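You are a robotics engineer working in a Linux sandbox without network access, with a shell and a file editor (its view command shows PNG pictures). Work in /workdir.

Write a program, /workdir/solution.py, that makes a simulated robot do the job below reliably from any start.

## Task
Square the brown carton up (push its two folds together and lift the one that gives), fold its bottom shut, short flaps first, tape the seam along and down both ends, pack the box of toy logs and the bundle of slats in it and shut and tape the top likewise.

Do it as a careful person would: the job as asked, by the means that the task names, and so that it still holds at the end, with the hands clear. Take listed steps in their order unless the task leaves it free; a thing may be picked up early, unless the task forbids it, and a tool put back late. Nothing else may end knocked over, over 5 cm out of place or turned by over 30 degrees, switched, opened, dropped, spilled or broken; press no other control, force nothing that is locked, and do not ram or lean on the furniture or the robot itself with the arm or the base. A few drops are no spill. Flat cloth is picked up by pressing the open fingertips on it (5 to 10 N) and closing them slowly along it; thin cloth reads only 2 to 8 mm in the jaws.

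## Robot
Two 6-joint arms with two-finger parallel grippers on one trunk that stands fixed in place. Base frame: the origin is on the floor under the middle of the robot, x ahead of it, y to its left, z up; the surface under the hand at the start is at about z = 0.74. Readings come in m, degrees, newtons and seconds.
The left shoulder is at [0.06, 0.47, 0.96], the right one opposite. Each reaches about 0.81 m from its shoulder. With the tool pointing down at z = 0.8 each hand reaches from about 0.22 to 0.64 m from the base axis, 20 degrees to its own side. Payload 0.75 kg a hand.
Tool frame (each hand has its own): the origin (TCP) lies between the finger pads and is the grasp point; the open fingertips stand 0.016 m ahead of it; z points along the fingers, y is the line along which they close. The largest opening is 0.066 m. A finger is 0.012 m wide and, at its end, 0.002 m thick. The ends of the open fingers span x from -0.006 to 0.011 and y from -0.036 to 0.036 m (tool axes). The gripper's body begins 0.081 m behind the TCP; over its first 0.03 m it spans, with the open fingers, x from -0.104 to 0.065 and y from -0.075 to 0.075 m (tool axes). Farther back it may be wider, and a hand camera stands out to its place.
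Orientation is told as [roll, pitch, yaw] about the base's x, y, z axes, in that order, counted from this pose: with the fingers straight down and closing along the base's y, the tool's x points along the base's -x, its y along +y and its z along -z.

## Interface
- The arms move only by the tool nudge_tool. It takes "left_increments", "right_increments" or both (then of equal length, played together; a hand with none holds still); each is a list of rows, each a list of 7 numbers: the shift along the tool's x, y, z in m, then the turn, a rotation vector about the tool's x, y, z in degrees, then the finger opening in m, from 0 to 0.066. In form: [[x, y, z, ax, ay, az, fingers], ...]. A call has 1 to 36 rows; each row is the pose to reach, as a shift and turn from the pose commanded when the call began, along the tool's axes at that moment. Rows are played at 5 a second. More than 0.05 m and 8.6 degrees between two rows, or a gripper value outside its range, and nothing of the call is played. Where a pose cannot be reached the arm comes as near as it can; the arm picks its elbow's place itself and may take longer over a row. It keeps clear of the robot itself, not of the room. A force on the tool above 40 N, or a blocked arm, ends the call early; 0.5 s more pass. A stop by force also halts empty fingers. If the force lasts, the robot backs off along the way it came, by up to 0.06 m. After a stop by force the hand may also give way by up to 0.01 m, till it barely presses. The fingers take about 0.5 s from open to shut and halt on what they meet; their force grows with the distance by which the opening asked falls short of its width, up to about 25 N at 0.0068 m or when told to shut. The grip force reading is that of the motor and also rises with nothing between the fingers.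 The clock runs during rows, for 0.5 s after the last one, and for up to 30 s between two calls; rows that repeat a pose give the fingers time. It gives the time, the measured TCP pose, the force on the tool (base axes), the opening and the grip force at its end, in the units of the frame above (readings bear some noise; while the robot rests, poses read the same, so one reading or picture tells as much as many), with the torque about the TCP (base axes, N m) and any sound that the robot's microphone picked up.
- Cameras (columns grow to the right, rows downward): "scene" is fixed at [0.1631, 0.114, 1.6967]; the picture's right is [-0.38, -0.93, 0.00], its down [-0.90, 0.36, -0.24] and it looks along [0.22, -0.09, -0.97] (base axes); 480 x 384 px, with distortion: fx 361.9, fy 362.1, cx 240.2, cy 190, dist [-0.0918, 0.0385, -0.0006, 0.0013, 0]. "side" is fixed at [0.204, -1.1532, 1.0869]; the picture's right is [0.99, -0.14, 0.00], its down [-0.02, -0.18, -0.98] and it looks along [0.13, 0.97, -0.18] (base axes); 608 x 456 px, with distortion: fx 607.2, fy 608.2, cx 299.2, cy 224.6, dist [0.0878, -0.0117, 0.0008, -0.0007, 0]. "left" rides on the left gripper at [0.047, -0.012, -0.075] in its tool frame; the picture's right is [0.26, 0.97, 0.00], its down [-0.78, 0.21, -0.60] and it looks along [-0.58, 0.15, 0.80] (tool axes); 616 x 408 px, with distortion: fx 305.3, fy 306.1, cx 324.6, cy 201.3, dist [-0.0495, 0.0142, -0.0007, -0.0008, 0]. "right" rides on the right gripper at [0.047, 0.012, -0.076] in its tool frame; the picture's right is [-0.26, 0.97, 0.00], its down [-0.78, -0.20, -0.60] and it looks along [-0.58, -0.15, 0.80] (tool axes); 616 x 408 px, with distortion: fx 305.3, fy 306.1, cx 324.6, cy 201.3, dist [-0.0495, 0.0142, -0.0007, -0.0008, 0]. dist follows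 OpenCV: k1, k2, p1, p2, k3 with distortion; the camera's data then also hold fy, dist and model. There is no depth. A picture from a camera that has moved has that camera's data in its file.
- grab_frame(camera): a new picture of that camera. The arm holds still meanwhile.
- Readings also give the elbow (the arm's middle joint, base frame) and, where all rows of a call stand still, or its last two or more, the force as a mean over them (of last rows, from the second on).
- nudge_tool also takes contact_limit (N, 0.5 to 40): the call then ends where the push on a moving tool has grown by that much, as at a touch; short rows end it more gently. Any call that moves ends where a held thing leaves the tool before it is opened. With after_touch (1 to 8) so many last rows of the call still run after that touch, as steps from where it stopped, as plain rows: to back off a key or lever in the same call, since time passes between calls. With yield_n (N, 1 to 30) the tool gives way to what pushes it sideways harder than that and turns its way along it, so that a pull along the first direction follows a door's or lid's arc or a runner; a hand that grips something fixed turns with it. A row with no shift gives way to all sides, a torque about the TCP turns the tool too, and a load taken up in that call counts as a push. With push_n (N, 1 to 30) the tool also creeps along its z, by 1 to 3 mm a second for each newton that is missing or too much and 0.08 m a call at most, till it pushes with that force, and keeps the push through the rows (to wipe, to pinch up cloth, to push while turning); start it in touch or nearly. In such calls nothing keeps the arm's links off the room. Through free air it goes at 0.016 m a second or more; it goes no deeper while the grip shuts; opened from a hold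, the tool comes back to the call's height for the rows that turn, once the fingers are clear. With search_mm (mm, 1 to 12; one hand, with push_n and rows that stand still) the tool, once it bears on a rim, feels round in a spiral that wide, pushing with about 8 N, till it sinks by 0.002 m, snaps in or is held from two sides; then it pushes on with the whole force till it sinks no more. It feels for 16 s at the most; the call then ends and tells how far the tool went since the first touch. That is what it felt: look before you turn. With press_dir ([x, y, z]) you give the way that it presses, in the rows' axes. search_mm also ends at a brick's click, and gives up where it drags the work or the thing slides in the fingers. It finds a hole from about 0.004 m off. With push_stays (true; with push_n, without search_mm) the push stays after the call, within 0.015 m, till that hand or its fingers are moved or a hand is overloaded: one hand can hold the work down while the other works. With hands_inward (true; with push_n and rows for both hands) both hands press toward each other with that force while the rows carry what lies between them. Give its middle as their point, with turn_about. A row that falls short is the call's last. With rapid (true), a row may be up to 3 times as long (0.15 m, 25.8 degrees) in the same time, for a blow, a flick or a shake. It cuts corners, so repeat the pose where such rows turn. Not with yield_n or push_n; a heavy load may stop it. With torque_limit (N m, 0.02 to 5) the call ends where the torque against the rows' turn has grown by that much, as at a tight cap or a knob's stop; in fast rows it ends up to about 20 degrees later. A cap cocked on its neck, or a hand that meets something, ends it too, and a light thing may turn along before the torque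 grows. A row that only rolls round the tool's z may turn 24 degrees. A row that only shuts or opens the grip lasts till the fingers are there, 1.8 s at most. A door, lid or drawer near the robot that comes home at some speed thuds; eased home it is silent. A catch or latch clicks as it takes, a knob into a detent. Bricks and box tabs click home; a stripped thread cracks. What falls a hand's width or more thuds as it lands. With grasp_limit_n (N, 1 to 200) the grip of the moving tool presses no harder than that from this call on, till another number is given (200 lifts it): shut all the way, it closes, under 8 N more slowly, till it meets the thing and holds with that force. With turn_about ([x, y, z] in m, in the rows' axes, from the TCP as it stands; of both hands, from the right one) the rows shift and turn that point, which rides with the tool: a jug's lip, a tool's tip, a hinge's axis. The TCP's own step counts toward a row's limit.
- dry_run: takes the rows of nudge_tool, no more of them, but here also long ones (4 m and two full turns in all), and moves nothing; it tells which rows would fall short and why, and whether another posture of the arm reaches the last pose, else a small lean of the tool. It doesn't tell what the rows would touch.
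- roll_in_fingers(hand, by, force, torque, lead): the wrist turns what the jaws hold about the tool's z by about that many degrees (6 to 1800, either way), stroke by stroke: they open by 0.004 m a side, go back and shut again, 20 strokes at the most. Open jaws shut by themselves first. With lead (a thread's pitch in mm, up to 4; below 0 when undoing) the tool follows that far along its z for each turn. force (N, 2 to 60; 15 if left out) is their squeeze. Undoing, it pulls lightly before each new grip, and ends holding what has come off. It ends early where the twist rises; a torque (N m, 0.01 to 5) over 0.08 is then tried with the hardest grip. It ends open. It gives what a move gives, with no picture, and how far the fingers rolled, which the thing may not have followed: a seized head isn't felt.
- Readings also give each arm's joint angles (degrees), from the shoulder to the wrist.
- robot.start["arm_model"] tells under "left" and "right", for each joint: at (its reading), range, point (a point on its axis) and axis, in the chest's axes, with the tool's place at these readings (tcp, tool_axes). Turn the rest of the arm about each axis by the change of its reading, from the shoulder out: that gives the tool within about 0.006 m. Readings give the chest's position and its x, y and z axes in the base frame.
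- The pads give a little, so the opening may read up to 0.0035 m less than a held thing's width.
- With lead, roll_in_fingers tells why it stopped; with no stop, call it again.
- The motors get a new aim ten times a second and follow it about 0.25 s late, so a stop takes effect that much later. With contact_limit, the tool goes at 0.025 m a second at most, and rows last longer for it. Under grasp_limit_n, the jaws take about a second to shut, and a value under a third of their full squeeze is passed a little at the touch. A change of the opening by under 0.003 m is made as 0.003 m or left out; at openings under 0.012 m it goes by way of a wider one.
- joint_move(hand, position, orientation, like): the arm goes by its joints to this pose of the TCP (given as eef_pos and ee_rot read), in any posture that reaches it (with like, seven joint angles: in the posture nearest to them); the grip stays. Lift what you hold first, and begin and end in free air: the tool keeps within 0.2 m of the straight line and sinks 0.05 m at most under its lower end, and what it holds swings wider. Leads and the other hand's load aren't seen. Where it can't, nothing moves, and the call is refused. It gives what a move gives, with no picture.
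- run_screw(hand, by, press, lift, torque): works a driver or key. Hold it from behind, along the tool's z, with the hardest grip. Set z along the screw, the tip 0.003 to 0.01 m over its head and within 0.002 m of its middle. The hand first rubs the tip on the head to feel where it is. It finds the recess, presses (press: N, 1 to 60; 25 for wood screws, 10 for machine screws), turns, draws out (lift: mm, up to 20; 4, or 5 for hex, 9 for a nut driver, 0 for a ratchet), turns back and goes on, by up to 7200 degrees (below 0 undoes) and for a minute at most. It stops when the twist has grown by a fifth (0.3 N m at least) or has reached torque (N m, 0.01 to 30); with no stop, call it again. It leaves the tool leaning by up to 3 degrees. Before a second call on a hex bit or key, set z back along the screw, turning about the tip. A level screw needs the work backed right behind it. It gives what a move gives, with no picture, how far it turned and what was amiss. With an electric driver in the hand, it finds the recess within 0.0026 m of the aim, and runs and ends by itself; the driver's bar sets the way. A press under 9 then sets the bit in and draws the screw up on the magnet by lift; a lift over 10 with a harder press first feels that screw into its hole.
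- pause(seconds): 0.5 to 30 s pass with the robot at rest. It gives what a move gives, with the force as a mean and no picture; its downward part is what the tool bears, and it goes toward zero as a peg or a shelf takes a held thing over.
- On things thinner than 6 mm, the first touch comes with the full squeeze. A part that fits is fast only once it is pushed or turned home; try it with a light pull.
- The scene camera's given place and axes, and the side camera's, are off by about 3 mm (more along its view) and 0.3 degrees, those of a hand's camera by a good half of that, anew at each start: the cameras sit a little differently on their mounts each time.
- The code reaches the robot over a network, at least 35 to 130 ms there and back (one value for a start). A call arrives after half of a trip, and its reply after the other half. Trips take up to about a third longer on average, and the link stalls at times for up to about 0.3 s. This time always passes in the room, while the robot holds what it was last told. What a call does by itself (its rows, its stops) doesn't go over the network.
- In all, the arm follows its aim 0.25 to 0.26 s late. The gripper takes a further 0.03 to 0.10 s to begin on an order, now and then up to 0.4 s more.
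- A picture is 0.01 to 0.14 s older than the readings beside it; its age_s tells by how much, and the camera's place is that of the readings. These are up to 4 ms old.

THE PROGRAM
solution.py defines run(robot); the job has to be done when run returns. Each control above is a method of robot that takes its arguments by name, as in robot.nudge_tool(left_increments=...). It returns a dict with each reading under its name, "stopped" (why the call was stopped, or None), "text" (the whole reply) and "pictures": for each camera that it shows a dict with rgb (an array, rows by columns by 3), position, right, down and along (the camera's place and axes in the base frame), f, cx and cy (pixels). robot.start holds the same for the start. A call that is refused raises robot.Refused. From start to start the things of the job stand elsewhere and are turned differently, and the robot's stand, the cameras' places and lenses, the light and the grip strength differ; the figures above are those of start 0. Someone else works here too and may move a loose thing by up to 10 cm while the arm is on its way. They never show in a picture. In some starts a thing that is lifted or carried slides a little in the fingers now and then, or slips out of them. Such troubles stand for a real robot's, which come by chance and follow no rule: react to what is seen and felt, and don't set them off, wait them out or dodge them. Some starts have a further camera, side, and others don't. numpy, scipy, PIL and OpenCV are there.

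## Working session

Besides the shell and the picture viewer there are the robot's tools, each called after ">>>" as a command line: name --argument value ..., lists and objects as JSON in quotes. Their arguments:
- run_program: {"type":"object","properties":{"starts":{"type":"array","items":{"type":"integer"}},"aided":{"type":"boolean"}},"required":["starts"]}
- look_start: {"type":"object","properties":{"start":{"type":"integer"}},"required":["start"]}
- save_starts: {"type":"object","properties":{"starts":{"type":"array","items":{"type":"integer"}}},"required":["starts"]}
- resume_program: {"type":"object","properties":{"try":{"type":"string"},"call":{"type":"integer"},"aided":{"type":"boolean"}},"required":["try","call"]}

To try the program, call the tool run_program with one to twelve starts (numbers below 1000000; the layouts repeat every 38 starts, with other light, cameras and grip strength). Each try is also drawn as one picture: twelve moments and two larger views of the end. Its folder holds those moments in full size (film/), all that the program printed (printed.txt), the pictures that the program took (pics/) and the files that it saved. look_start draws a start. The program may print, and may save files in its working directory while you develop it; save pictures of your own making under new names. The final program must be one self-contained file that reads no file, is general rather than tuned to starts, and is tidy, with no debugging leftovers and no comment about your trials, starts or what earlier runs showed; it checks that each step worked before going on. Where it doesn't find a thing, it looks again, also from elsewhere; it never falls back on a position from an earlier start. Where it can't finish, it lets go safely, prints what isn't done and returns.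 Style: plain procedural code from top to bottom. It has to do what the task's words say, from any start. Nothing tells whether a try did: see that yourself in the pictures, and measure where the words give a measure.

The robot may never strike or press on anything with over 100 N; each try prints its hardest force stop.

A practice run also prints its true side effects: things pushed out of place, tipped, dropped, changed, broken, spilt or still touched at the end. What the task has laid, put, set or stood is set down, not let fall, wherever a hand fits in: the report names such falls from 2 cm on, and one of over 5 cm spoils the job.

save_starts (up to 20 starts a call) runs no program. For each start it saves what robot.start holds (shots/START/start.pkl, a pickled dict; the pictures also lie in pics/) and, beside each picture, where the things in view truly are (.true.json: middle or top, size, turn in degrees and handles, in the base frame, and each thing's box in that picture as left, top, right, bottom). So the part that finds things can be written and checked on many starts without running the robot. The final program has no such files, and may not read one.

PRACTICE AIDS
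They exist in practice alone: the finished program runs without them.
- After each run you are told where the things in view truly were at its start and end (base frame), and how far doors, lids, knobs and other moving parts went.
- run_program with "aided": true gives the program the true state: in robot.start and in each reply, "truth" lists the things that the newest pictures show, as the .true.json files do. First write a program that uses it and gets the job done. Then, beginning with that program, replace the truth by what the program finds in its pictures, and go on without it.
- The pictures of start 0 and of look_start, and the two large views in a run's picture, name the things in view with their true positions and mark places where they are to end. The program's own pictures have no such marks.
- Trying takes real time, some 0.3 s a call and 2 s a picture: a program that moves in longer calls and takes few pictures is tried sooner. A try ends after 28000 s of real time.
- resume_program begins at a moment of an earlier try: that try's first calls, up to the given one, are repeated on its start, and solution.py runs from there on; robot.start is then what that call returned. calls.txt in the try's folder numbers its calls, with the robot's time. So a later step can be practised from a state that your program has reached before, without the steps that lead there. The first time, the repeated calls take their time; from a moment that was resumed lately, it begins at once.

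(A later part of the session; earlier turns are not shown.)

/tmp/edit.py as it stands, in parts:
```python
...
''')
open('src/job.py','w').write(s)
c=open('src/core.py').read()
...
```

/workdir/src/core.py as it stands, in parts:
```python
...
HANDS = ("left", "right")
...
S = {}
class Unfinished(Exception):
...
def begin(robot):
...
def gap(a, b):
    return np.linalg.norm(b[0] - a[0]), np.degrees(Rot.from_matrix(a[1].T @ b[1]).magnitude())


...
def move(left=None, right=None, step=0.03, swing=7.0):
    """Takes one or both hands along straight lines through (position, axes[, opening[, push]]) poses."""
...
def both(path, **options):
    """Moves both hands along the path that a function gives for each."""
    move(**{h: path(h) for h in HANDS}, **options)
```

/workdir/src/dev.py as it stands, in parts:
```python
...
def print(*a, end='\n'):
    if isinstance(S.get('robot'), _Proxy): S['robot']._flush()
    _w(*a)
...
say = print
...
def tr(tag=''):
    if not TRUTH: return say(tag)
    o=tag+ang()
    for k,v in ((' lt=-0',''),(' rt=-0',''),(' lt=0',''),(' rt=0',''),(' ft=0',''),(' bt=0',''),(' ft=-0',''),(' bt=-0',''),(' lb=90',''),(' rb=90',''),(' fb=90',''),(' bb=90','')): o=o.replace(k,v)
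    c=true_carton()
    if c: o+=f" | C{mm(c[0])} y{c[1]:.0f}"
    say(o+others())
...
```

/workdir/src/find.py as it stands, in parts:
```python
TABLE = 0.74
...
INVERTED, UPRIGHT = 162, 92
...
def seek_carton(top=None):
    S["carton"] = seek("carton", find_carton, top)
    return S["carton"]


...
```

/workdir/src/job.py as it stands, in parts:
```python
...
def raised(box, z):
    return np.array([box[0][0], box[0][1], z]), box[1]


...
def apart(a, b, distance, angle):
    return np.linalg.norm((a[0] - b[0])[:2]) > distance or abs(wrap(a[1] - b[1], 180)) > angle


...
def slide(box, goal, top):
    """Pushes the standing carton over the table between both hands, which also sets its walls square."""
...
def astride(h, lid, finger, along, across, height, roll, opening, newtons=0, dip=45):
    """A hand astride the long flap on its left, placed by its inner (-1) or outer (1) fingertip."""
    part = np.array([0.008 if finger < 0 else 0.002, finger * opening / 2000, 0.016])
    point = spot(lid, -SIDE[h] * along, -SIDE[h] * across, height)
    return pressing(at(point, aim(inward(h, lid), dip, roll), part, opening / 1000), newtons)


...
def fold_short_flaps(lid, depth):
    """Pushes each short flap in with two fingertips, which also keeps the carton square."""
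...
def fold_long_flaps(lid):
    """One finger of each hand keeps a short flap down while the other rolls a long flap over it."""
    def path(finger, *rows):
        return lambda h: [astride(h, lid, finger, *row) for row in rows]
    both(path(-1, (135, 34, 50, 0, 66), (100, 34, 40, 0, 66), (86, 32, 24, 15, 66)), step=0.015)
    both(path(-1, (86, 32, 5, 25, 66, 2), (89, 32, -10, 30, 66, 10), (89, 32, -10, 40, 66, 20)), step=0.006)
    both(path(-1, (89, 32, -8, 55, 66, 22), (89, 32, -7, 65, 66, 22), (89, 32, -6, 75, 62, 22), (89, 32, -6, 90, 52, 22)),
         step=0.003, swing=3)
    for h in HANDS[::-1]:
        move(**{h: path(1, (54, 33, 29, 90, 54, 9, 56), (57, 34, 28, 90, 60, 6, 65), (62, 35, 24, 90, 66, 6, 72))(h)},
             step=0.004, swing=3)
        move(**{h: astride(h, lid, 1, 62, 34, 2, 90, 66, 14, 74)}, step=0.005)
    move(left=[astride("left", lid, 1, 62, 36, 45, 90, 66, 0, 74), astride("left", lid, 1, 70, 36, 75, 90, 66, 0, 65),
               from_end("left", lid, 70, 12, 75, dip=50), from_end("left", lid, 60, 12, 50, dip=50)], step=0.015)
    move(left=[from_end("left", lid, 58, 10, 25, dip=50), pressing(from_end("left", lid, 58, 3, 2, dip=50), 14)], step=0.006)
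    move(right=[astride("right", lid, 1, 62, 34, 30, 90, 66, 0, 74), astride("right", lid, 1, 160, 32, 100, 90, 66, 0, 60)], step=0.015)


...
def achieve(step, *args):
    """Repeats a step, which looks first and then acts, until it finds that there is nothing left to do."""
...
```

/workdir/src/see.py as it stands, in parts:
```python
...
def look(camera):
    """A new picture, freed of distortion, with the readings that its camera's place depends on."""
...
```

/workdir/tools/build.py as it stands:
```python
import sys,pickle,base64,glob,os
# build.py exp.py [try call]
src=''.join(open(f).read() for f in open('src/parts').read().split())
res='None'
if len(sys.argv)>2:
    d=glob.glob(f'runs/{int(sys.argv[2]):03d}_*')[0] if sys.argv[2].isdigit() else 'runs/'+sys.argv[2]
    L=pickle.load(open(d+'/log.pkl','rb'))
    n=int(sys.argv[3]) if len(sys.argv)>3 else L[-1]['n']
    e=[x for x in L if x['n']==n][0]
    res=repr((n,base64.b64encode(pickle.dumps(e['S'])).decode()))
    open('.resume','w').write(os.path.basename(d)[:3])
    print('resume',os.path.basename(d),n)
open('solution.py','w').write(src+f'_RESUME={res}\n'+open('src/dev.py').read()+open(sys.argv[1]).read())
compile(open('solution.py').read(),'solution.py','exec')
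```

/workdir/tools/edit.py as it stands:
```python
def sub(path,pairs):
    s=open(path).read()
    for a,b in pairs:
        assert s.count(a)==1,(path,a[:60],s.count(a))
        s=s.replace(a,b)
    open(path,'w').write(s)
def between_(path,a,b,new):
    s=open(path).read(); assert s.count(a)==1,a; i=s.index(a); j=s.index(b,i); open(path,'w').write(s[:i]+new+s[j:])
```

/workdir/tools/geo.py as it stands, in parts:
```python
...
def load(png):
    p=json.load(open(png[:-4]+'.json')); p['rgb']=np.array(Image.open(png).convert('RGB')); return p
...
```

View /workdir/v/a.png

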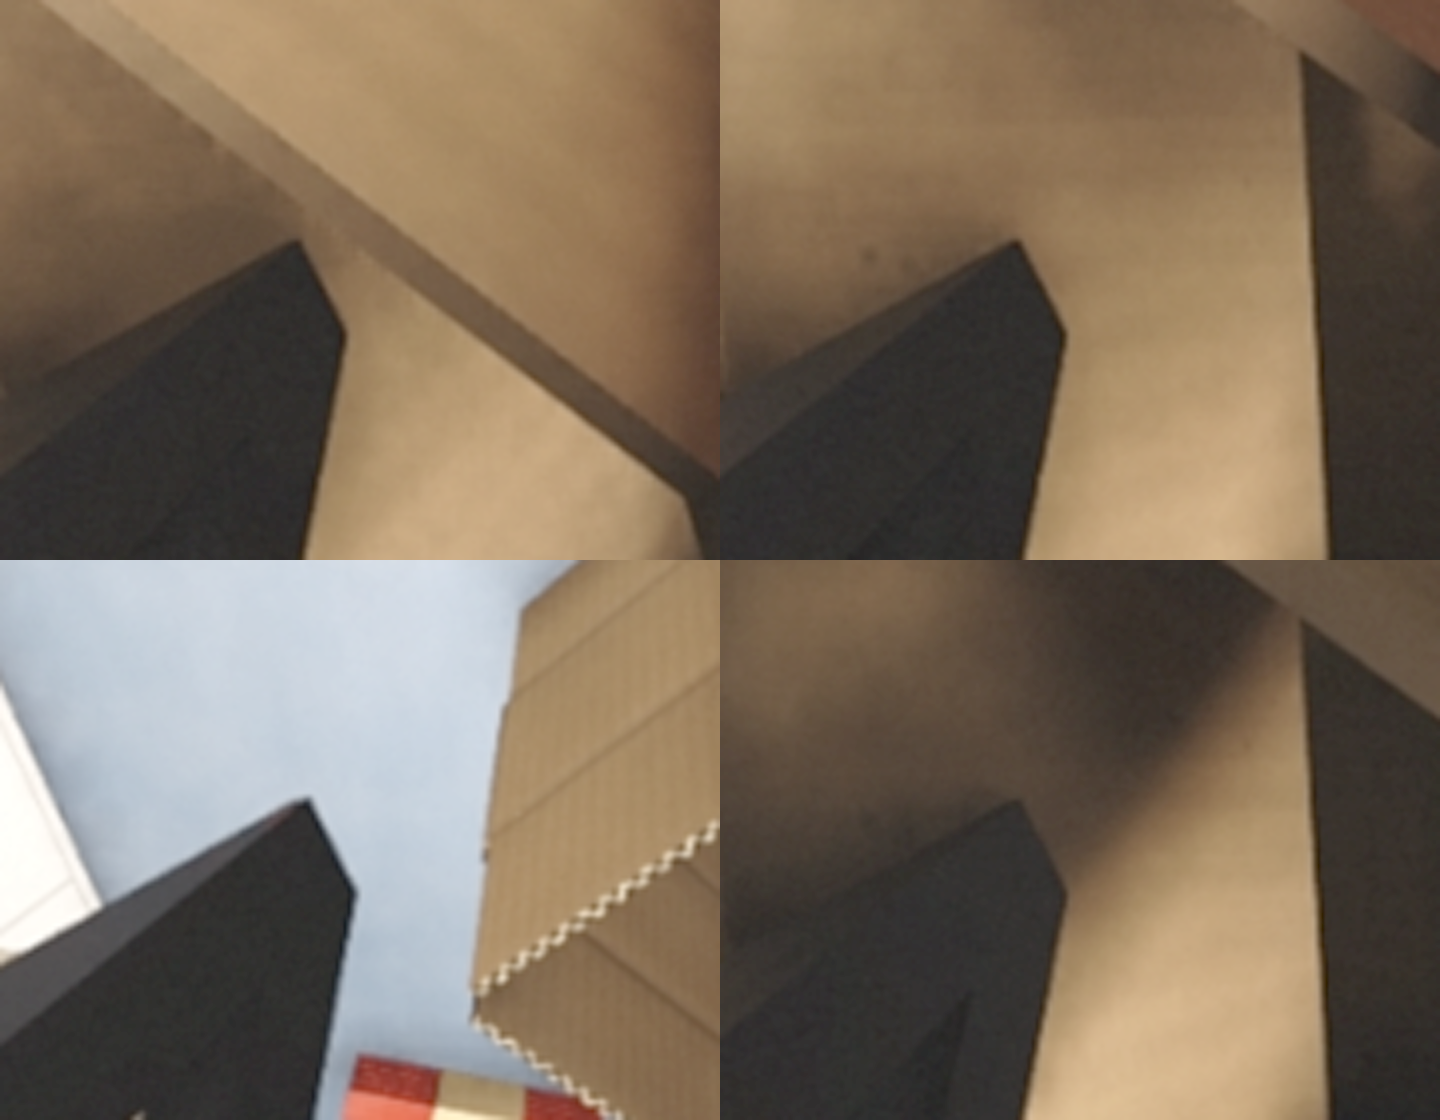

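```bash
cd /workdir && cat > exp/n1.py <<'E'
def experiment(robot):
    lid=(np.array([0.395,-0.157,0.902]),131.2)
    h='right'
    def go(finger,*rows,**k): move(**{h:[astride(h,lid,finger,*r) for r in rows]},**k)
    say('unload'); go(-1,(89,32,-8,90,52,0),step=0.003)
    say('lift'); go(-1,(92,32,0,90,52,0),step=0.003)
    look('right'); look('scene'); tr('a')
    go(1,(54,33,29,90,54,9,56),step=0.004,swing=3)
    go(1,(57,34,28,90,60,6,65),(62,35,24,90,66,6,72),step=0.004,swing=3)
    look('right'); look('scene'); tr('b')
E
python3 tools/build.py exp/n1.py 099_start32 164
```

```text
resume 099_start32 164
```

>>> resume_program --try "099_start32" --call 164 --aided true

```text
start 32: the program ran to its end; ended at 278 s after 8 calls; force stops 0; side effects: none; picture: runs/100_start32/film.png
truly, at the start (base frame, m): box of toy logs middle [0.397, 0.136, 0.761], turned 109.0 degrees; brown carton inside top [0.447, -0.077, 0.813], turned -92.0 degrees; bundle of slats middle [0.575, 0.123, 0.755], turned -20.0 degrees; packing scale tare button middle [0.385, 0.741, 0.899], slid to -0.0 (shut 0.0, open 0.002); packing scale middle [0.33, 0.827, 0.889], turned 0.0 degrees; notepad middle [0.1, 0.827, 0.884], turned 2.0 degrees; brown carton back bottom flap middle [0.4, -0.216, 0.751], turned to 0.0 degrees (shut 90.0, open 0.0); brown carton front bottom flap middle [0.405, -0.076, 0.742], turned to 0.0 degrees (shut 90.0, open 0.0); brown carton left bottom flap middle [0.41, -0.041, 0.748], turned to 0.0 degrees (shut 90.0, open 0.0); brown carton right bottom flap middle [0.403, -0.251, 0.744], turned to -0.0 degrees (shut 90.0, open 0.0); brown carton back wall middle [0.482, -0.218, 0.751], turned to 178.0 degrees (shut 90.0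, open 0.0); brown carton left wall middle [0.487, -0.043, 0.748], turned to 2.0 degrees (shut 90.0, open 0.0); brown carton right wall middle [0.481, -0.254, 0.744], turned to 2.0 degrees (shut 90.0, open 0.0); brown carton back top flap middle [0.563, -0.221, 0.751], turned to 0.0 degrees (shut 90.0, open 0.0); right finishing bench drawer middle [0.079, 0.814, 0.759], slid to 0.0 (shut 0.0, open 0.385); brown carton front top flap middle [0.568, -0.081, 0.742], turned to 0.0 degrees (shut 90.0, open 0.0)
truly, at the end (base frame, m): box of toy logs middle [0.397, 0.136, 0.761], turned 109.0 degrees; brown carton inside top [0.423, -0.034, 0.813], turned -89.0 degrees; bundle of slats middle [0.575, 0.123, 0.755], turned -20.0 degrees; brown carton right wall middle [0.466, -0.209, 0.745], turned to 2.5 degrees (shut 90.0, open 0.0); brown carton back wall middle [0.465, -0.173, 0.752], turned to 177.5 degrees (shut 90.0, open 0.0); brown carton right bottom flap middle [0.389, -0.21, 0.745], turned to -0.0 degrees (shut 90.0, open 0.0); brown carton back bottom flap middle [0.384, -0.175, 0.752], turned to 0.1 degrees (shut 90.0, open 0.0); brown carton right top flap middle [0.543, -0.207, 0.745], turned to -0.0 degrees (shut 90.0, open 0.0); brown carton back top flap middle [0.546, -0.172, 0.752], turned to 0.1 degrees (shut 90.0, open 0.0); red tape gun middle [0.563, -0.412, 0.769], turned -1.0 degrees; brown carton front bottom flap middle [0.381, -0.035, 0.742], turned to 0.2 degrees (shut 90.0, open 0.0); brown carton front top flap middle [0.544, -0.032, 0.742], turned to 0.1 degrees (shut 90.0, open 0.0); brown carton left wall middle [0.461, 0.002, 0.749], turned to 2.5 degrees (shut 90.0, open 0.0); brown carton left bottom flap middle [0.384, 0.0, 0.749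], turned to 0.1 degrees (shut 90.0, open 0.0); brown carton left top flap middle [0.539, 0.003, 0.749], turned to 0.0 degrees (shut 90.0, open 0.0)
truly, parts that move: packing scale tare button slides from 0 (shut) to 2 (open) mm: -0 at the start, -0 to -0 on the way, -0 at the end; brown carton back bottom flap turns from 90 (shut) to 0 (open) degrees: 0 at the start, 0 to 0.1 on the way, 0.1 at the end; brown carton front bottom flap turns from 90 (shut) to 0 (open) degrees: 0 at the start, 0 to 0.2 on the way, 0.2 at the end; brown carton left bottom flap turns from 90 (shut) to 0 (open) degrees: 0 at the start, 0 to 1 on the way, 0.1 at the end; brown carton right bottom flap turns from 90 (shut) to 0 (open) degrees: -0 at the start, -0 to -0 on the way, -0 at the end; brown carton back wall turns from 90 (shut) to 0 (open) degrees: 178 at the start, 158.7 to 178 on the way, 177.5 at the end; brown carton left wall turns from 90 (shut) to 0 (open) degrees: 2 at the start, 2 to 21.3 on the way, 2.5 at the end; brown carton right wall turns from 90 (shut) to 0 (open) degrees: 2 at the start, 2 to 21.3 on the way, 2.5 at the end
```

```bash
cd /workdir && cat > tools/stuck.py <<'E'
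import pickle,numpy as np
np.set_printoptions(precision=1,suppress=True,linewidth=200)
L=pickle.load(open('runs/099_start32/log.pkl','rb'))
for e in L:
    if e['n'] in (174,183,188,193,200) and 'truth' in e['reply']:
        p,R=e['S']['at']['right']; print(e['n'])
        for t in e['reply']['truth']:
            if 'carton' in t['name'] and ('right' in t['name'] or 'bottom' in t['name']):
                print('  ',t['name'],R.T@(np.array(t['centre'])-p)*1000, np.round(R.T@np.array(t.get('axis',[0,0,0])),2), t.get('now'), {k:(R.T@(np.array(v)-p)*1000) for k,v in t.items() if k in('hinge','pivot','anchor','point')})
        if e['n']==174: print([t for t in e['reply']['truth'] if 'right bottom' in t['name']])
E
python3 tools/stuck.py
```

```text
174
   brown carton right bottom flap [-22.8 -34.   23.9] [1.  0.  0.1] 88.3 {'pivot': array([-20. , -49.5,  -8.9])}
   brown carton front bottom flap [21.5 21.6 81.7] [-0.   0.4  0.9] 46.3 {'pivot': array([47.8, -1. , 93.1])}
   brown carton right wall [-19.2 -87.2   7.9] [-0.   0.9 -0.4] 87.8 {'pivot': array([ 49.8, -84.1,  14.6])}
   brown carton back bottom flap [-70.3  17.8  74.1] [ 0.  -0.4 -0.9] 45.5 {'pivot': array([-95.3,  -5.6,  82.5])}
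   brown carton left bottom flap [-25.4  23.  153.8] [-1.  -0.  -0.1] 88.3 {'pivot': array([-28.5,  36.3, 187.6])}
   brown carton right top flap [ -19.  -158.7   38.8] [-1.  -0.  -0.1] 0.0 {'pivot': array([ -19.1, -126.1,   24.9])}
[{'name': 'brown carton right bottom flap', 'centre': [0.487, -0.356, 1.129], 'handles': [[0.479, -0.375, 1.101]], 'moves': 'turns', 'axis': [0.21, -0.96, -0.21], 'pivot': [0.504, -0.359, 1.161], 'now': 88.3, 'shut_open': [90.0, 0.0]}]
183
   brown carton right bottom flap [-23.1 -39.4  14. ] [0.9 0.2 0.4] 85.0 {'pivot': array([ -6.9, -52.5, -14.6])}
   brown carton front bottom flap [-12.4  20.1  84.8] [-0.5  0.3  0.8] 35.3 {'pivot': array([  6.6,  -2.7, 103.1])}
   brown carton right wall [ -4.8 -92.    0.8] [-0.1  0.9 -0.4] 89.9 {'pivot': array([ 56. , -76.6,  31.8])}
   brown carton back bottom flap [-102.9   -0.3   40.8] [ 0.5 -0.3 -0.8] 34.7 {'pivot': array([-120.3,  -31.8,   43. ])}
   brown carton left bottom flap [-89.9   2.9 132.9] [-0.9 -0.2 -0.4] 84.9 {'pivot': array([-106.5,   10.7,  163.6])}
   brown carton right top flap [  -1.7 -163.8   28. ] [-0.9 -0.2 -0.4] 0.0 {'pivot': array([  -3. , -130.4,   15.4])}
188
   brown carton right bottom flap [-22.4 -38.   14.5] [0.9 0.2 0.4] 85.0 {'pivot': array([ -5.7, -51.3, -14.3])}
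   brown carton front bottom flap [-11.3  21.6  84.8] [-0.5  0.3  0.8] 35.3 {'pivot': array([  8.4,  -1.4, 103.8])}
   brown carton right wall [ -3.6 -90.8   0.1] [-0.1  0.9 -0.4] 89.9 {'pivot': array([ 57.2, -75.5,  31.1])}
   brown carton back bottom flap [-102.3    1.1   42. ] [ 0.5 -0.3 -0.8] 35.2 {'pivot': array([-119.1,  -30.5,   43.2])}
   brown carton left bottom flap [-88.4   4.1 133.6] [-0.9 -0.2 -0.4] 85.0 {'pivot': array([-104.6,   11.3,  164.3])}
   brown carton right top flap [   0.  -162.7   28.2] [-0.9 -0.2 -0.4] 0.0 {'pivot': array([  -1.5, -129.3,   15.6])}
193
   brown carton right bottom flap [-22.7 -35.3  13.3] [0.9 0.2 0.4] 85.0 {'pivot': array([ -6.8, -48.5, -15.2])}
   brown carton front bottom flap [-11.9  23.7  84.4] [-0.5  0.3  0.8] 35.3 {'pivot': array([  7.8,   0.6, 102.7])}
   brown carton right wall [ -4.8 -86.9  -1.4] [-0.1  0.9 -0.3] 89.9 {'pivot': array([ 56.4, -72.4,  30. ])}
   brown carton back bottom flap [-102.8    3.1   41.6] [ 0.5 -0.3 -0.8] 35.2 {'pivot': array([-119.6,  -28.3,   42.9])}
   brown carton left bottom flap [-88.    6.8 133.3] [-0.9 -0.2 -0.4] 85.0 {'pivot': array([-104.7,   13.7,  163.8])}
   brown carton right top flap [  -0.5 -159.5   26. ] [-0.9 -0.2 -0.4] 0.0 {'pivot': array([  -2.6, -126.2,   13.3])}
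200
   brown carton right bottom flap [-23.6 -39.7  13.9] [0.9 0.2 0.4] 85.0 {'pivot': array([ -6.6, -52.6, -14.1])}
   brown carton front bottom flap [-12.   19.7  84.6] [-0.5  0.3  0.8] 35.4 {'pivot': array([  8.2,  -3. , 103.6])}
   brown carton right wall [ -4.7 -92.1   0.4] [-0.   0.9 -0.4] 89.9 {'pivot': array([ 56.4, -77.1,  30.9])}
   brown carton back bottom flap [-102.7   -0.    42.2] [ 0.5 -0.3 -0.8] 35.2 {'pivot': array([-119.3,  -32.1,   43.3])}
   brown carton left bottom flap [-88.3   3.3 133.1] [-0.9 -0.2 -0.4] 85.0 {'pivot': array([-104.6,   11.1,  163.9])}
   brown carton right top flap [  -1.8 -163.9   28.5] [-0.9 -0.2 -0.4] 0.0 {'pivot': array([  -3. , -130.5,   14.9])}
```

```bash
cd /workdir && cat > exp/n2.py <<'E'
def experiment(robot):
    begin(robot); achieve(get_bearings); achieve(square_up)
    for _ in range(3):
        box=seek_carton(INVERTED); lid=raised(box,TABLE+0.162)
        if apart(box,S['work'],0.02,8) or box.wall<76: slide(box,S['work'],INVERTED)
        else: break
    fold_short_flaps(lid,12)
    def path(finger,*rows): return lambda h:[astride(h,lid,finger,*r) for r in rows]
    def lag(h): return gap(S['cmd'][h],S['at'][h])[0]*1000
    both(path(-1,(135,34,50,0,66),(100,34,40,0,66),(86,32,24,15,66)),step=0.015)
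    both(path(-1,(86,32,5,25,66,2),(89,32,-10,30,66,10),(89,32,-10,40,66,20)),step=0.006)
    for F,var in [(F,v) for F in (22,26,30,34) for v in 'BBBAAA']:
        say('TRIAL',F,var)
        try:
            both(path(-1,(89,32,-8,55,66,F),(89,32,-7,65,66,F),(89,32,-6,75,62,F),(89,32,-6,90,52,F)),step=0.003,swing=3)
            for h in HANDS[::-1]:
                if var=='B': move(**{h:path(-1,(89,32,-6,90,52,4),(91,32,-1,90,52,2))(h)},step=0.003)
                move(**{h:path(1,(54,33,29,90,54,9 if var=='A' else 4,56),(57,34,28,90,60,6,65),(62,35,24,90,66,6,72))(h)},step=0.004,swing=3)
                say('RESULT',F,var,h,'%.0f'%lag(h),'STUCK' if lag(h)>15 else '')
                if lag(h)>15:
                    look(h); tr('stuck')
                    move(**{h:path(-1,(89,32,-6,90,52,0))(h)},step=0.004,swing=3)
                    for name,rows in (('shut',((89,32,12,90,14,0),(89,32,12,90,14,0),(89,32,0,90,52,0))),('roll',((95,32,6,60,52,0),(95,32,6,110,52,0),(89,32,0,90,52,0))),('lift',((100,32,22,90,30,0),(89,32,0,90,52,0)))):
                        move(**{h:path(-1,*rows[:-1])(h)},step=0.004,swing=4)
                        look('scene'); tr(name)
                        move(**{h:path(-1,rows[-1])(h)},step=0.004,swing=4)
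                        move(**{h:path(1,(54,33,29,90,54,2,56),(57,34,28,90,60,3,65))(h)},step=0.004,swing=3)
                        say('RECOVER',name,'%.0f'%lag(h))
                        if lag(h)<10: break
                        move(**{h:path(-1,(89,32,-6,90,52,0))(h)},step=0.004,swing=3)
                    else: return
                else:
                    move(**{h:path(1,(57,34,30,90,60,2,65),(54,33,36,90,54,0,52))(h)},step=0.005,swing=4)
                move(**{h:path(-1,(89,32,0,90,52,0),(89,32,-6,90,52,12))(h)},step=0.005,swing=4)
            both(path(-1,(89,32,-4,75,62,2),(89,32,-4,45,66,2),(89,32,-10,40,66,F-2)),step=0.005,swing=5)
            look('scene'); tr('x')
        except Unfinished as e:
            say('TROUBLE',e); return
E
python3 tools/build.py exp/n2.py
```

```text
(no output)
```

>>> run_program --starts '[9,19]' --aided true

```text
start 9: the program ran to its end; ended at 267 s after 133 calls; force stops 0; side effects: order carton left bottom is still touched; order carton back bottom is still touched; order carton right bottom is still touched; order carton front bottom is still touched; picture: runs/101_start9/film.png
truly, at the start (base frame, m): brown carton middle [0.47, -0.034, 0.742], turned -83.0 degrees; box of toy logs middle [0.404, 0.237, 0.761], turned 0.0 degrees; brown carton inside top [0.431, -0.039, 0.813], turned -83.0 degrees; bundle of slats middle [0.434, 0.17, 0.755], turned 3.0 degrees; brown carton back bottom flap middle [0.406, -0.183, 0.751], turned to 0.0 degrees (shut 90.0, open 0.0); brown carton front bottom flap middle [0.389, -0.044, 0.742], turned to 0.0 degrees (shut 90.0, open 0.0); brown carton right bottom flap middle [0.415, -0.217, 0.744], turned to -0.0 degrees (shut 90.0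, open 0.0); brown carton left bottom flap middle [0.389, -0.009, 0.748], turned to 0.0 degrees (shut 90.0, open 0.0); brown carton back wall middle [0.487, -0.173, 0.751], turned to 178.0 degrees (shut 90.0, open 0.0); brown carton left wall middle [0.466, 0.001, 0.748], turned to 2.0 degrees (shut 90.0, open 0.0); brown carton back top flap middle [0.568, -0.163, 0.751], turned to 0.0 degrees (shut 90.0, open 0.0); red tape gun middle [0.435, -0.359, 0.769], turned -8.0 degrees; brown carton front top flap middle [0.551, -0.024, 0.742], turned to 0.0 degrees (shut 90.0, open 0.0); brown carton left top flap middle [0.542, 0.01, 0.748], turned to 0.0 degrees (shut 90.0, open 0.0); carton leaflet middle [0.715, -0.038, 0.873], turned -84.0 degrees
truly, at the end (base frame, m): brown carton middle [0.327, -0.194, 0.857], turned -36.0 degrees; box of toy logs middle [0.404, 0.237, 0.761], turned 0.0 degrees; brown carton inside top [0.37, -0.136, 0.896], turned -36.0 degrees; bundle of slats middle [0.434, 0.17, 0.755], turned 3.0 degrees; brown carton left bottom flap middle [0.309, -0.089, 0.885], turned to 111.8 degrees (shut 90.0, open 0.0); brown carton back bottom flap middle [0.389, -0.1, 0.919], turned to 61.6 degrees (shut 90.0, open 0.0); brown carton right bottom flap middle [0.426, -0.179, 0.885], turned to 111.5 degrees (shut 90.0, open 0.0); brown carton front bottom flap middle [0.343, -0.173, 0.927], turned to 46.1 degrees (shut 90.0, open 0.0); brown carton left wall middle [0.281, -0.071, 0.857], turned to 92.6 degrees (shut 90.0, open 0.0); brown carton right wall middle [0.453, -0.198, 0.856], turned to 92.6 degrees (shut 90.0, open 0.0); brown carton back wall middle [0.407, -0.075, 0.857], turned to 87.4 degrees (shut 90.0, open 0.0); brown carton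 left top flap middle [0.281, -0.071, 0.78], turned to -0.0 degrees (shut 90.0, open 0.0); brown carton right top flap middle [0.453, -0.198, 0.779], turned to -0.0 degrees (shut 90.0, open 0.0); brown carton back top flap middle [0.406, -0.076, 0.775], turned to 3.4 degrees (shut 90.0, open 0.0); brown carton front top flap middle [0.326, -0.195, 0.775], turned to -3.2 degrees (shut 90.0, open 0.0); red tape gun middle [0.435, -0.359, 0.769], turned -8.0 degrees
truly, parts that move: brown carton back bottom flap turns from 90 (shut) to 0 (open) degrees: 0 at the start, 0 to 71.8 on the way, 61.6 at the end; brown carton front bottom flap turns from 90 (shut) to 0 (open) degrees: 0 at the start, 0 to 64.1 on the way, 46.1 at the end; brown carton right bottom flap turns from 90 (shut) to 0 (open) degrees: -0 at the start, -0 to 121.6 on the way, 111.5 at the end; brown carton left bottom flap turns from 90 (shut) to 0 (open) degrees: 0 at the start, 0 to 125.6 on the way, 111.8 at the end; brown carton back wall turns from 90 (shut) to 0 (open) degrees: 178 at the start, 45 to 178 on the way, 87.4 at the end; brown carton left wall turns from 90 (shut) to 0 (open) degrees: 2 at the start, 2 to 135.1 on the way, 92.6 at the end; brown carton back top flap turns from 90 (shut) to 0 (open) degrees: 0 at the start, 0 to 9.7 on the way, 3.4 at the end; brown carton front top flap turns from 90 (shut) to 0 (open) degrees: 0 at the start, -7.2 to 0.5 on the way, -3.2 at the end

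start 19: the program ran to its end; ended at 287 s after 145 calls; force stops 0; side effects: order carton left bottom is still touched; order carton back bottom is still touched; order carton right bottom is still touched; order carton front bottom is still touched; picture: runs/101_start19/film.png
truly, at the start (base frame, m): brown carton middle [0.445, -0.086, 0.742], turned -76.0 degrees; box of toy logs middle [0.338, 0.125, 0.761], turned 75.0 degrees; brown carton inside top [0.407, -0.095, 0.813], turned -76.0 degrees; bundle of slats middle [0.486, 0.12, 0.755], turned -25.0 degrees; brown carton back bottom flap middle [0.4, -0.241, 0.751], turned to 0.0 degrees (shut 90.0, open 0.0); brown carton front bottom flap middle [0.366, -0.105, 0.742], turned to 0.0 degrees (shut 90.0, open 0.0); brown carton back wall middle [0.479, -0.222, 0.751], turned to 178.0 degrees (shut 90.0, open 0.0); brown carton left bottom flap middle [0.362, -0.07, 0.748], turned to 0.0 degrees (shut 90.0, open 0.0); brown carton right bottom flap middle [0.412, -0.274, 0.744], turned to -0.0 degrees (shut 90.0, open 0.0); brown carton left wall middle [0.437, -0.052, 0.748], turned to 2.0 degrees (shut 90.0, open 0.0); brown carton back top flap middle [0.558, -0.202, 0.751], turned to 0.0 degrees (shut 90.0, open 0.0); brown carton front top flap middle [0.524, -0.067, 0.742], turned to 0.0 degrees (shut 90.0, open 0.0); brown carton left top flap middle [0.512, -0.033, 0.748], turned to 0.0 degrees (shut 90.0, open 0.0); brown carton right top flap middle [0.562, -0.237, 0.744], turned to -0.0 degrees (shut 90.0, open 0.0); red tape gun middle [0.445, -0.442, 0.769], turned -2.0 degrees; carton leaflet middle [0.748, -0.158, 0.873], turned -90.0 degrees
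truly, at the end (base frame, m): brown carton middle [0.334, -0.199, 0.869], turned -37.0 degrees; box of toy logs middle [0.338, 0.125, 0.761], turned 75.0 degrees; brown carton inside top [0.377, -0.139, 0.905], turned -37.0 degrees; bundle of slats middle [0.486, 0.12, 0.755], turned -25.0 degrees; brown carton left bottom flap middle [0.319, -0.097, 0.886], turned to 115.3 degrees (shut 90.0, open 0.0); brown carton right bottom flap middle [0.437, -0.184, 0.905], turned to 104.7 degrees (shut 90.0, open 0.0); brown carton back bottom flap middle [0.404, -0.108, 0.926], turned to 63.3 degrees (shut 90.0, open 0.0); brown carton left wall middle [0.296, -0.079, 0.857], turned to 87.8 degrees (shut 90.0, open 0.0); brown carton front bottom flap middle [0.349, -0.171, 0.935], turned to 52.5 degrees (shut 90.0, open 0.0); brown carton right wall middle [0.465, -0.208, 0.875], turned to 87.8 degrees (shut 90.0, open 0.0); brown carton back wall middle [0.426, -0.088, 0.863], turned to 92.2 degrees (shut 90.0, open 0.0); brown carton left top flap middle [0.299, -0.085, 0.78], turned to -0.0 degrees (shut 90.0, open 0.0); brown carton right top flap middle [0.468, -0.215, 0.798], turned to -0.0 degrees (shut 90.0, open 0.0); brown carton back top flap middle [0.426, -0.1, 0.783], turned to 10.0 degrees (shut 90.0, open 0.0); brown carton front top flap middle [0.337, -0.207, 0.788], turned to -1.4 degrees (shut 90.0, open 0.0); red tape gun middle [0.445, -0.442, 0.769], turned -2.0 degrees
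truly, parts that move: brown carton back bottom flap turns from 90 (shut) to 0 (open) degrees: 0 at the start, 0 to 71.8 on the way, 63.3 at the end; brown carton front bottom flap turns from 90 (shut) to 0 (open) degrees: 0 at the start, 0 to 62.9 on the way, 52.5 at the end; brown carton back wall turns from 90 (shut) to 0 (open) degrees: 178 at the start, 45 to 178 on the way, 92.2 at the end; brown carton left bottom flap turns from 90 (shut) to 0 (open) degrees: 0 at the start, 0 to 124.5 on the way, 115.3 at the end; brown carton right bottom flap turns from 90 (shut) to 0 (open) degrees: -0 at the start, -0 to 143.5 on the way, 104.7 at the end; brown carton left wall turns from 90 (shut) to 0 (open) degrees: 2 at the start, 2 to 135.1 on the way, 87.8 at the end; brown carton back top flap turns from 90 (shut) to 0 (open) degrees: 0 at the start, 0 to 13.8 on the way, 10 at the end; brown carton front top flap turns from 90 (shut) to 0 (open) degrees: 0 at the start, -8.1 to 0.8 on the way, -1.4 at the end
```

```bash
cd /workdir && for s in 9 19; do grep -E "^(==|--|Trouble)" runs/101_start$s/log.txt | tr '\n' ' '; echo; sed -n '/TRIAL/,$p' runs/101_start$s/log.txt | cut -c1-170 | grep -E "TRIAL|RESULT|RECOVER|stuck|shut|roll|lift|TROUBLE|^x"; done; echo; sed -n '/TRIAL/,$p' runs/101_start9/log.txt | tail -42 | cut -c1-170
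```

```text
-- drag_flat -- open_tube -- carry -- fold_short_flaps 
TRIAL 22 B
RESULT 22 B right 6 
RESULT 22 B left 4 
x bb=37 fb=33 lb=116 rb=117 bt=3 ft=-2 lw=88 | C[ 370 -144  856] y138
TRIAL 22 B
RESULT 22 B right 6 
RESULT 22 B left 4 
x bb=39 fb=33 lb=116 rb=117 bt=4 ft=-2 lw=87 | C[ 372 -141  856] y139
TRIAL 22 B
RESULT 22 B right 6 
RESULT 22 B left 4 
x bb=39 fb=33 lb=114 rb=116 bt=2 ft=-2 lw=91 | C[ 371 -136  856] y142
TRIAL 22 A
RESULT 22 A right 5 
RESULT 22 A left 4 
x bb=40 fb=33 lb=114 rb=116 bt=1 ft=-2 lw=92 | C[ 366 -137  856] y146
TRIAL 22 A
TROUBLE stopped in row 18 (left hand): the arm was blocked; the commanded pose is now the measured one
-- drag_flat -- open_tube -- carry -- fold_short_flaps 
TRIAL 22 B
RESULT 22 B right 5 
RESULT 22 B left 5 
x bb=37 fb=32 lb=115 rb=116 lw=90 | C[ 369 -144  856] y142
TRIAL 22 B
RESULT 22 B right 5 
RESULT 22 B left 6 
x bb=37 fb=32 lb=115 rb=116 lw=89 | C[ 368 -144  856] y142
TRIAL 22 B
RESULT 22 B right 5 
RESULT 22 B left 5 
x bb=37 fb=32 lb=115 rb=116 lw=87 | C[ 368 -144  856] y145
TRIAL 22 A
RESULT 22 A right 5 
RESULT 22 A left 5 
x bb=37 fb=32 lb=115 rb=114 lw=91 | C[ 368 -149  856] y146
TRIAL 22 A
RESULT 22 A right 46 STUCK
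stuck bb=72 fb=60 lb=124 rb=144 bt=6 ft=-2 lw=88 | C[ 374 -146  874] y145
shut bb=67 fb=58 lb=120 rb=120 bt=12 ft=-6 lw=92 | C[ 382 -146  867] y142
RECOVER shut 24
TROUBLE stopped in row 21 (right hand): the arm was blocked (hand on something outside); the commanded pose is now the measured one

#102 t201 | l [324 -78 922] e[-2 -2 -3] a0.3 F[3 -9 29] w48.9 | r [406 -222 924] e[-2 2 -2] a0.9 F[-6 0 20] w50.0
#103 t202 | r [407 -225 933] e[-3 2 2] a0.7 F[-3 0 0] w51.8
#104 t205 | r [409 -239 930] e[-5 4 -1] a0.7 F[6 5 5] w65.9
RESULT 22 B right 6 
#105 t206 | r [406 -233 936] e[1 -1 2] a0.6 F[-10 -3  0] w54.5
#106 t208 | r [409 -228 927] e[1 -3 1] a0.6 F[5 -1 20] w50.4
#107 t210 | l [325 -74 932] e[1 0 1] a0.1 F[5 -10  0] w51.9
#108 t212 | l [323 -57 928] e[3 1 -3] a0.4 F[-4 11 3] w65.9
RESULT 22 B left 4 
#109 t214 | l [330 -68 937] e[2 0 3] a0.3 F[7 -12  1] w55.6
#110 t215 | l [328 -74 924] e[3 2 -2] a0.4 F[0 1 20] w51.8
#111 t219 | l [347 -56 923] e[0 0 0] a0.8 F[-2 2 31] w64.4 | r [389 -247 926] e[1 -2 4] a1.1 F[-3 -4 28] w64.0
x bb=39 fb=33 lb=116 rb=117 bt=4 ft=-2 lw=87 | C[ 372 -141  856] y139
TRIAL 22 B
#113 t223 | l [325 -78 922] e[-1 -2 -3] a0.3 F[5 -10 25] w51.2 | r [407 -223 926] e[-1 2 0] a1.3 F[-3 -1 24] w50.8
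#114 t225 | r [408 -224 933] e[-2 2 2] a0.5 F[-1 1 -1] w52.2
#115 t228 | r [409 -240 930] e[-5 3 -1] a1.0 F[5 5 4] w65.0
RESULT 22 B right 6 
#116 t229 | r [406 -233 935] e[0 0 1] a0.4 F[-10 -3  1] w54.2
#117 t231 | r [410 -227 930] e[1 -2 4] a0.8 F[6 -2 22] w49.7
#118 t233 | l [325 -73 932] e[1 1 1] a0.2 F[4 -11  0] w50.5
#119 t235 | l [322 -58 927] e[2 0 -4] a0.4 F[-5 12 2] w65.9
RESULT 22 B left 4 
#120 t237 | l [331 -68 937] e[2 1 3] a0.3 F[6 -12  0] w54.0
#121 t238 | l [328 -74 930] e[2 2 5] a0.4 F[-2 6 22] w50.5
#122 t242 | l [345 -56 921] e[-1 1 -2] a1.0 F[-2 0 26] w63.7 | r [390 -246 925] e[2 -2 3] a1.4 F[3 -3 32] w63.8
x bb=39 fb=33 lb=114 rb=116 bt=2 ft=-2 lw=91 | C[ 371 -136  856] y142
TRIAL 22 A
#124 t246 | l [323 -78 920] e[-3 -3 -6] a1.4 F[2 -8 25] w49.8 | r [408 -222 926] e[-1 3 0] a1.5 F[-6 -1 22] w52.5
#125 t249 | r [410 -241 930] e[-4 2 -1] a0.7 F[5 4 5] w65.9
RESULT 22 A right 5 
#126 t251 | r [407 -233 935] e[1 -1 1] a0.4 F[-8 -4 0] w53.8
#127 t253 | r [409 -227 927] e[1 -2 1] a1.0 F[-2 -2 18] w51.2
#128 t255 | l [322 -57 927] e[2 1 -4] a0.4 F[-5 11 2] w64.3
RESULT 22 A left 4 
#129 t257 | l [325 -70 937] e[-4 -1 3] a0.2 F[2 -10  2] w54.7
#130 t259 | l [323 -75 922] e[-3 1 -4] a0.5 F[-1 -1 17] w51.0
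#131 t262 | l [347 -55 918] e[0 2 -5] a1.6 F[-1 2 26] w64.3 | r [390 -247 925] e[2 -2 3] a1.3 F[5 -2 32] w63.7
x bb=40 fb=33 lb=114 rb=116 bt=1 ft=-2 lw=92 | C[ 366 -137  856] y146
TRIAL 22 A
#133 t267 | l [333 -73 920] e[0 0 0] a0.1 F[-2 4 2] w54.2 | r [405 -222 927] e[0 0 0] a0.2 F[2 -1 4] w53.8 stopped in row 18 (left hand): the arm was blocked; the command
TROUBLE stopped in row 18 (left hand): the arm was blocked; the commanded pose is now the measured one
```

```bash
cd /workdir && python3 - <<'E'
import sys; sys.path.insert(0,'tools')
from edit import sub
sub('src/job.py',[("""        move(**{h: path(1, (54, 33, 29, 90, 54, 9, 56), (57, 34, 28, 90, 60, 6, 65), (62, 35, 24, 90, 66, 6, 72))(h)},
             step=0.004, swing=3)
""","""        move(**{h: path(-1, (89, 32, -6, 90, 52, 4), (91, 32, -1, 90, 52, 2))(h)
                + path(1, (54, 33, 29, 90, 54, 4, 56), (57, 34, 28, 90, 60, 6, 65), (62, 35, 24, 90, 66, 6, 72))(h)}, step=0.003, swing=3)
        if gap(S["cmd"][h], S["at"][h])[0] > 0.018:
            raise Unfinished("a finger has caught on a short flap")
""")])
E
grep -n "" runs/099_start20/log.txt | sed -n '/-- take_gun/,$p' | head -95 | cut -c1-200
```

```text
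146:-- take_gun
147:#141 t257 | r [459 -391 1151] e[-1 -1 1] a0.2 F[2 1 -4] w65.9
148:#142 t259 | r [479 -471 1165] e[0 -1 -1] a0.2 F[10 1 5] w65.9
149:#143 t261 | r [478 -472 1164] e[0 -2 -1] a0.3 F[3 0 -2] w65.9
150:#144 t264 | r [536 -409 949] e[2 -1 11] a1.3 F[0 1 3] w65.9
151:#145 t265 | r [536 -409 949] e[2 -1 11] a1.2 F[0 -1 4] w65.9
152:  FIND gun pics 146-147 [91/0/1 79/6/0] -> [ 501 -423] y7 err[-9 -5] -0.4
153:#148 t266 | r [532 -405 943] e[0 0 5] a0.6 F[9 -1 0] w65.9
154:#149 t270 | r [522 -417 762] e[-14  0  4] a5.1 F[-8 -1 7] w65.9 right hand out of reach, approached as far as the arm can: row 14 (row 14: the arm can't take that pose from this posture; short by 
155:#150 t272 | r [522 -417 762] e[-14  0  4] a5.0 F[-7 0 5] w22.2
156:#151 t277 | r [533 -406 1051] e[1 -1 13] a1.4 F[2  0 -10] w21.5
157:-- tape_seam
158:#152 t279 | r [476 -468 1179] e[-2 2 14] a1.1 F[2 1 -9] w21.5
159:#153 t286 | r [475 -469 1184] e[-3 1 19] a1.7 F[3 0 -7] w21.5
160:#154 t288 | r [580 -367 1140] e[-1 0 12] a1.3 F[-15  2 -12] w21.5
161:  GRIP pic 156 [ 14   0 -15] [0.  1.3 1.3] true: pry -2.4 piv -2.6 roller err [ 2  6 22] bt=-2 ft=5 lw=92 | C[ 388 -154  856] y131 gun[ 568 -355 1060  130   93]
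162:#157 t292 | r [628 -417 944] e[-1 -2 13] a1.3 F[-18  5 -3] w21.5
163:>> -145 -38 -64 0 0 |  | read [-147   -1  -30]
164:#158 t294 | r [619 -403 948] e[2 -1 16] a1.6 F[20 -4 -7] w21.5
165:>> -128 -37 -64 0 0 |  | read [-132    1  -27]
166:#159 t295 | r [615 -399 947] e[2 -1 15] a1.7 F[19 -4 -8] w21.5
167:>> -121 -37 -64 0 0 |  | read [-125    1  -28]
168:#160 t296 | r [613 -396 947] e[2 0 15] a1.7 F[19 -5 -8] w21.5
169:>> -118 -37 -64 0 0 |  | read [-122    2  -28]
170:#161 t297 | r [612 -395 947] e[2 -1 15] a1.9 F[19 -5 -7] w21.5
171:>> -116 -37 -64 0 0 |  | read [-121    2  -29]
172:#162 t297 | r [610 -394 949] e[2 -3 17] a2.2 F[20 -6 -7] w21.5
173:>> -114 -37 -64 0 0 |  | read [-120    2  -28]
174:#163 t298 | r [608 -394 948] e[2 -4 17] a2.3 F[20 -6 -8] w21.5
175:>> -111 -37 -64 0 0 |  | read [-118    2  -29]
176:#164 t299 | r [607 -393 949] e[2 -6 17] a2.6 F[19 -5 -7] w21.5
177:>> -108 -37 -64 0 0 |  | read [-117    1  -29]
178:#165 t300 | r [606 -393 949] e[3 -7 17] a2.8 F[19 -7 -6] w21.5
179:>> -106 -37 -64 0 0 |  | read [-117    1  -29]
180:#166 t301 | r [604 -392 949] e[3 -8 17] a2.9 F[19 -8 -7] w21.8
181:>> -104 -37 -64 0 0 |  | read [-115    1  -30]
182:#167 t302 | r [603 -390 948] e[3 -8 16] a3.0 F[20 -8 -7] w21.8
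183:>> -101 -37 -64 0 0 |  | read [-112    2  -31]
184:#168 t302 | r [603 -390 949] e[5 -10 17] a3.4 F[21 -7 -7] w21.8
185:>> -98 -37 -64 0 0 |  | read [-112    2  -31]
186:#169 t304 | r [608 -393 947] e[0 -1 15] a1.2 F[-15  4 -4] w21.8
187:>> -114 -37 -64 0 0 |  | read [-116    1  -26]
188:#170 t305 | r [609 -394 963] e[1 -2 15] a1.6 F[-1  1 -10] w21.8
189:>> -114 -21 -64 0 0 |  | read [-118    0  -12]
190:#171 t306 | r [606 -390 964] e[2 -3 16] a2.0 F[19 -6 -6] w21.8
191:>> -107 -21 -64 0 0 |  | read [-113    2  -12]
192:#172 t307 | r [605 -390 963] e[3 -5 15] a2.3 F[20 -7 -6] w21.8 heard: rip
193:>> -105 -21 -64 0 0 | rip | read [-113    2  -14]
194:#173 t308 | r [609 -394 962] e[1 -1 14] a1.0 F[-16  3 -4] w21.8
195:>> -115 -21 -64 0 0 |  | read [-117    1  -11]
196:#174 t309 | r [609 -394 983] e[1 -2 16] a1.5 F[0  0 -10] w21.8
197:>> -115 -2 -64 0 0 |  | read [-118    2    9]
198:#175 t310 | r [606 -389 982] e[2 -2 15] a2.1 F[19 -5 -6] w21.8
199:>> -108 -2 -64 0 0 |  | read [-113    2    6]
200:#176 t311 | r [605 -389 982] e[3 -4 15] a2.3 F[22 -7 -6] w21.8 heard: rip
201:>> -105 -2 -64 0 0 | rip | read [-112    2    6]
202:#177 t312 | r [608 -393 980] e[0 0 13] a1.1 F[-16  3 -3] w21.8
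203:>> -114 -2 -64 0 0 |  | read [-116    1    7]
204:#178 t319 | r [560 -334 1114] e[1 2 14] a1.0 F[13 0 -1] w21.8
205:>> -112 24 -30 |  | read [-114    4   36]
206:#179 t325 | r [507 -277 1125] e[1 1 13] a0.9 F[14 3 1] w21.8
207:>> -101 -1 -10 0 0 -3 |  | read [-104    0   11]
208:#180 t327 | r [489 -261 1130] e[5 -5 19] a3.8 F[15 1 3] w21.8 heard: rip
209:>> -70 -2 -10 0 0 -5 | rip | read [-90  -1  13]
210:Trouble: the roller has got stuck
211:-- let_go
212:#181 t328 | r [478 -264 1138] e[1 0 12] a1.4 F[2 2 -8] w21.8
213:#182 t333 | l [342 -102 1060] e[-2 0 0] a0.5 F[-6 17 -6] w65.9
214:#183 t336 | l [361 270 1180] e[1 0 0] a0.2 F[0 0 -5] w65.9
215:-- lay_gun_down
216:#184 t342 | r [513 -428 1048] e[-1 1 14] a0.7 F[10 3 -3] w21.8 heard: snap
217:#185 t346 | r [516 -425 809] e[1 -1 15] a1.2 F[1 1 0] w21.8
218:#186 t348 | r [516 -428 770] e[1 -4 14] a0.9 F[-6 0 2] w21.8
219:#187 t352 | r [514 -429 946] e[0 -1 12] a0.9 F[0 -1 -6] w65.9
220:#188 t354 | r [459 -389 1163] e[-1 1 13] a1.2 F[-14 -1 -10] w65.9
221:== close_side 162
222:#189 t355 | r [464 -389 1144] e[4 1 -6] a0.8 F[15 3 9] w65.9
223:  FIND carton162 pics 190-192 [95/0/0 94/1/3 93/1/3] 1.5s -> [ 382 -153] y131 w92 f[87 90 90] err[-5 -5] -0.3 || ft=2 | C[ 387 -148  856] y132 gun[ 600 -413  769    7    0]
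224:  SHUT 0.98 192 True
225:-- is_taped
226:#193 t360 | l [239  11 1012] e[0 3 2] a0.2 F[-2 10 -2] w65.9
227:#194 t361 | l [238  9 932] e[-1 1 2] a0.1 F[1 -2 4] w65.9
228:#196 t362 | l [238  8 1009] e[-1 -1 -1] a0.6 F[0 0 -5] w65.9
229:  CLOSEUP 162 left 195 [0.   0.03 0.   0.   0.01]
230:  IS_TAPED False
231:#197 t365 | l [359 271 1179] e[-1 1 -1] a0.3 F[-9 5 -9] w65.9
232:  FIND gun pics 198-200 [80/4/0 55/5/0 67/0/0] -> [ 502 -450] y8 err[-7 -9] 1.0
233:-- hold_flaps
234:#201 t368 | l [320 -82 1049] e[0 1 0] a0.3 F[-4 13 -4] w65.9
235:#202 t369 | r [462 -389 1145] e[2 1 -5] a0.7 F[8 1 3] w65.9
236:#206 t371 | l [338 -105 980] e[-1 0 0] a0.2 F[-6 14 -2] w65.9
237:#207 t374 | l [342 -106 923] e[1 0 1] a0.3 F[-2 3 22] w65.9
238:#208 t375 | r [462 -390 1146] e[2 0 -4] a0.7 F[6 2 3] w65.9
239:  FIND carton162 pics 209-210 [62/0/0 93/1/3] 1.2s -> [ 384 -155] y131 w92 f[87 89 90] err[-4 -4] -0.4 || ft=2 lw=92 | C[ 388 -151  856] y132
240:  SHUT 0.99 210 True
```

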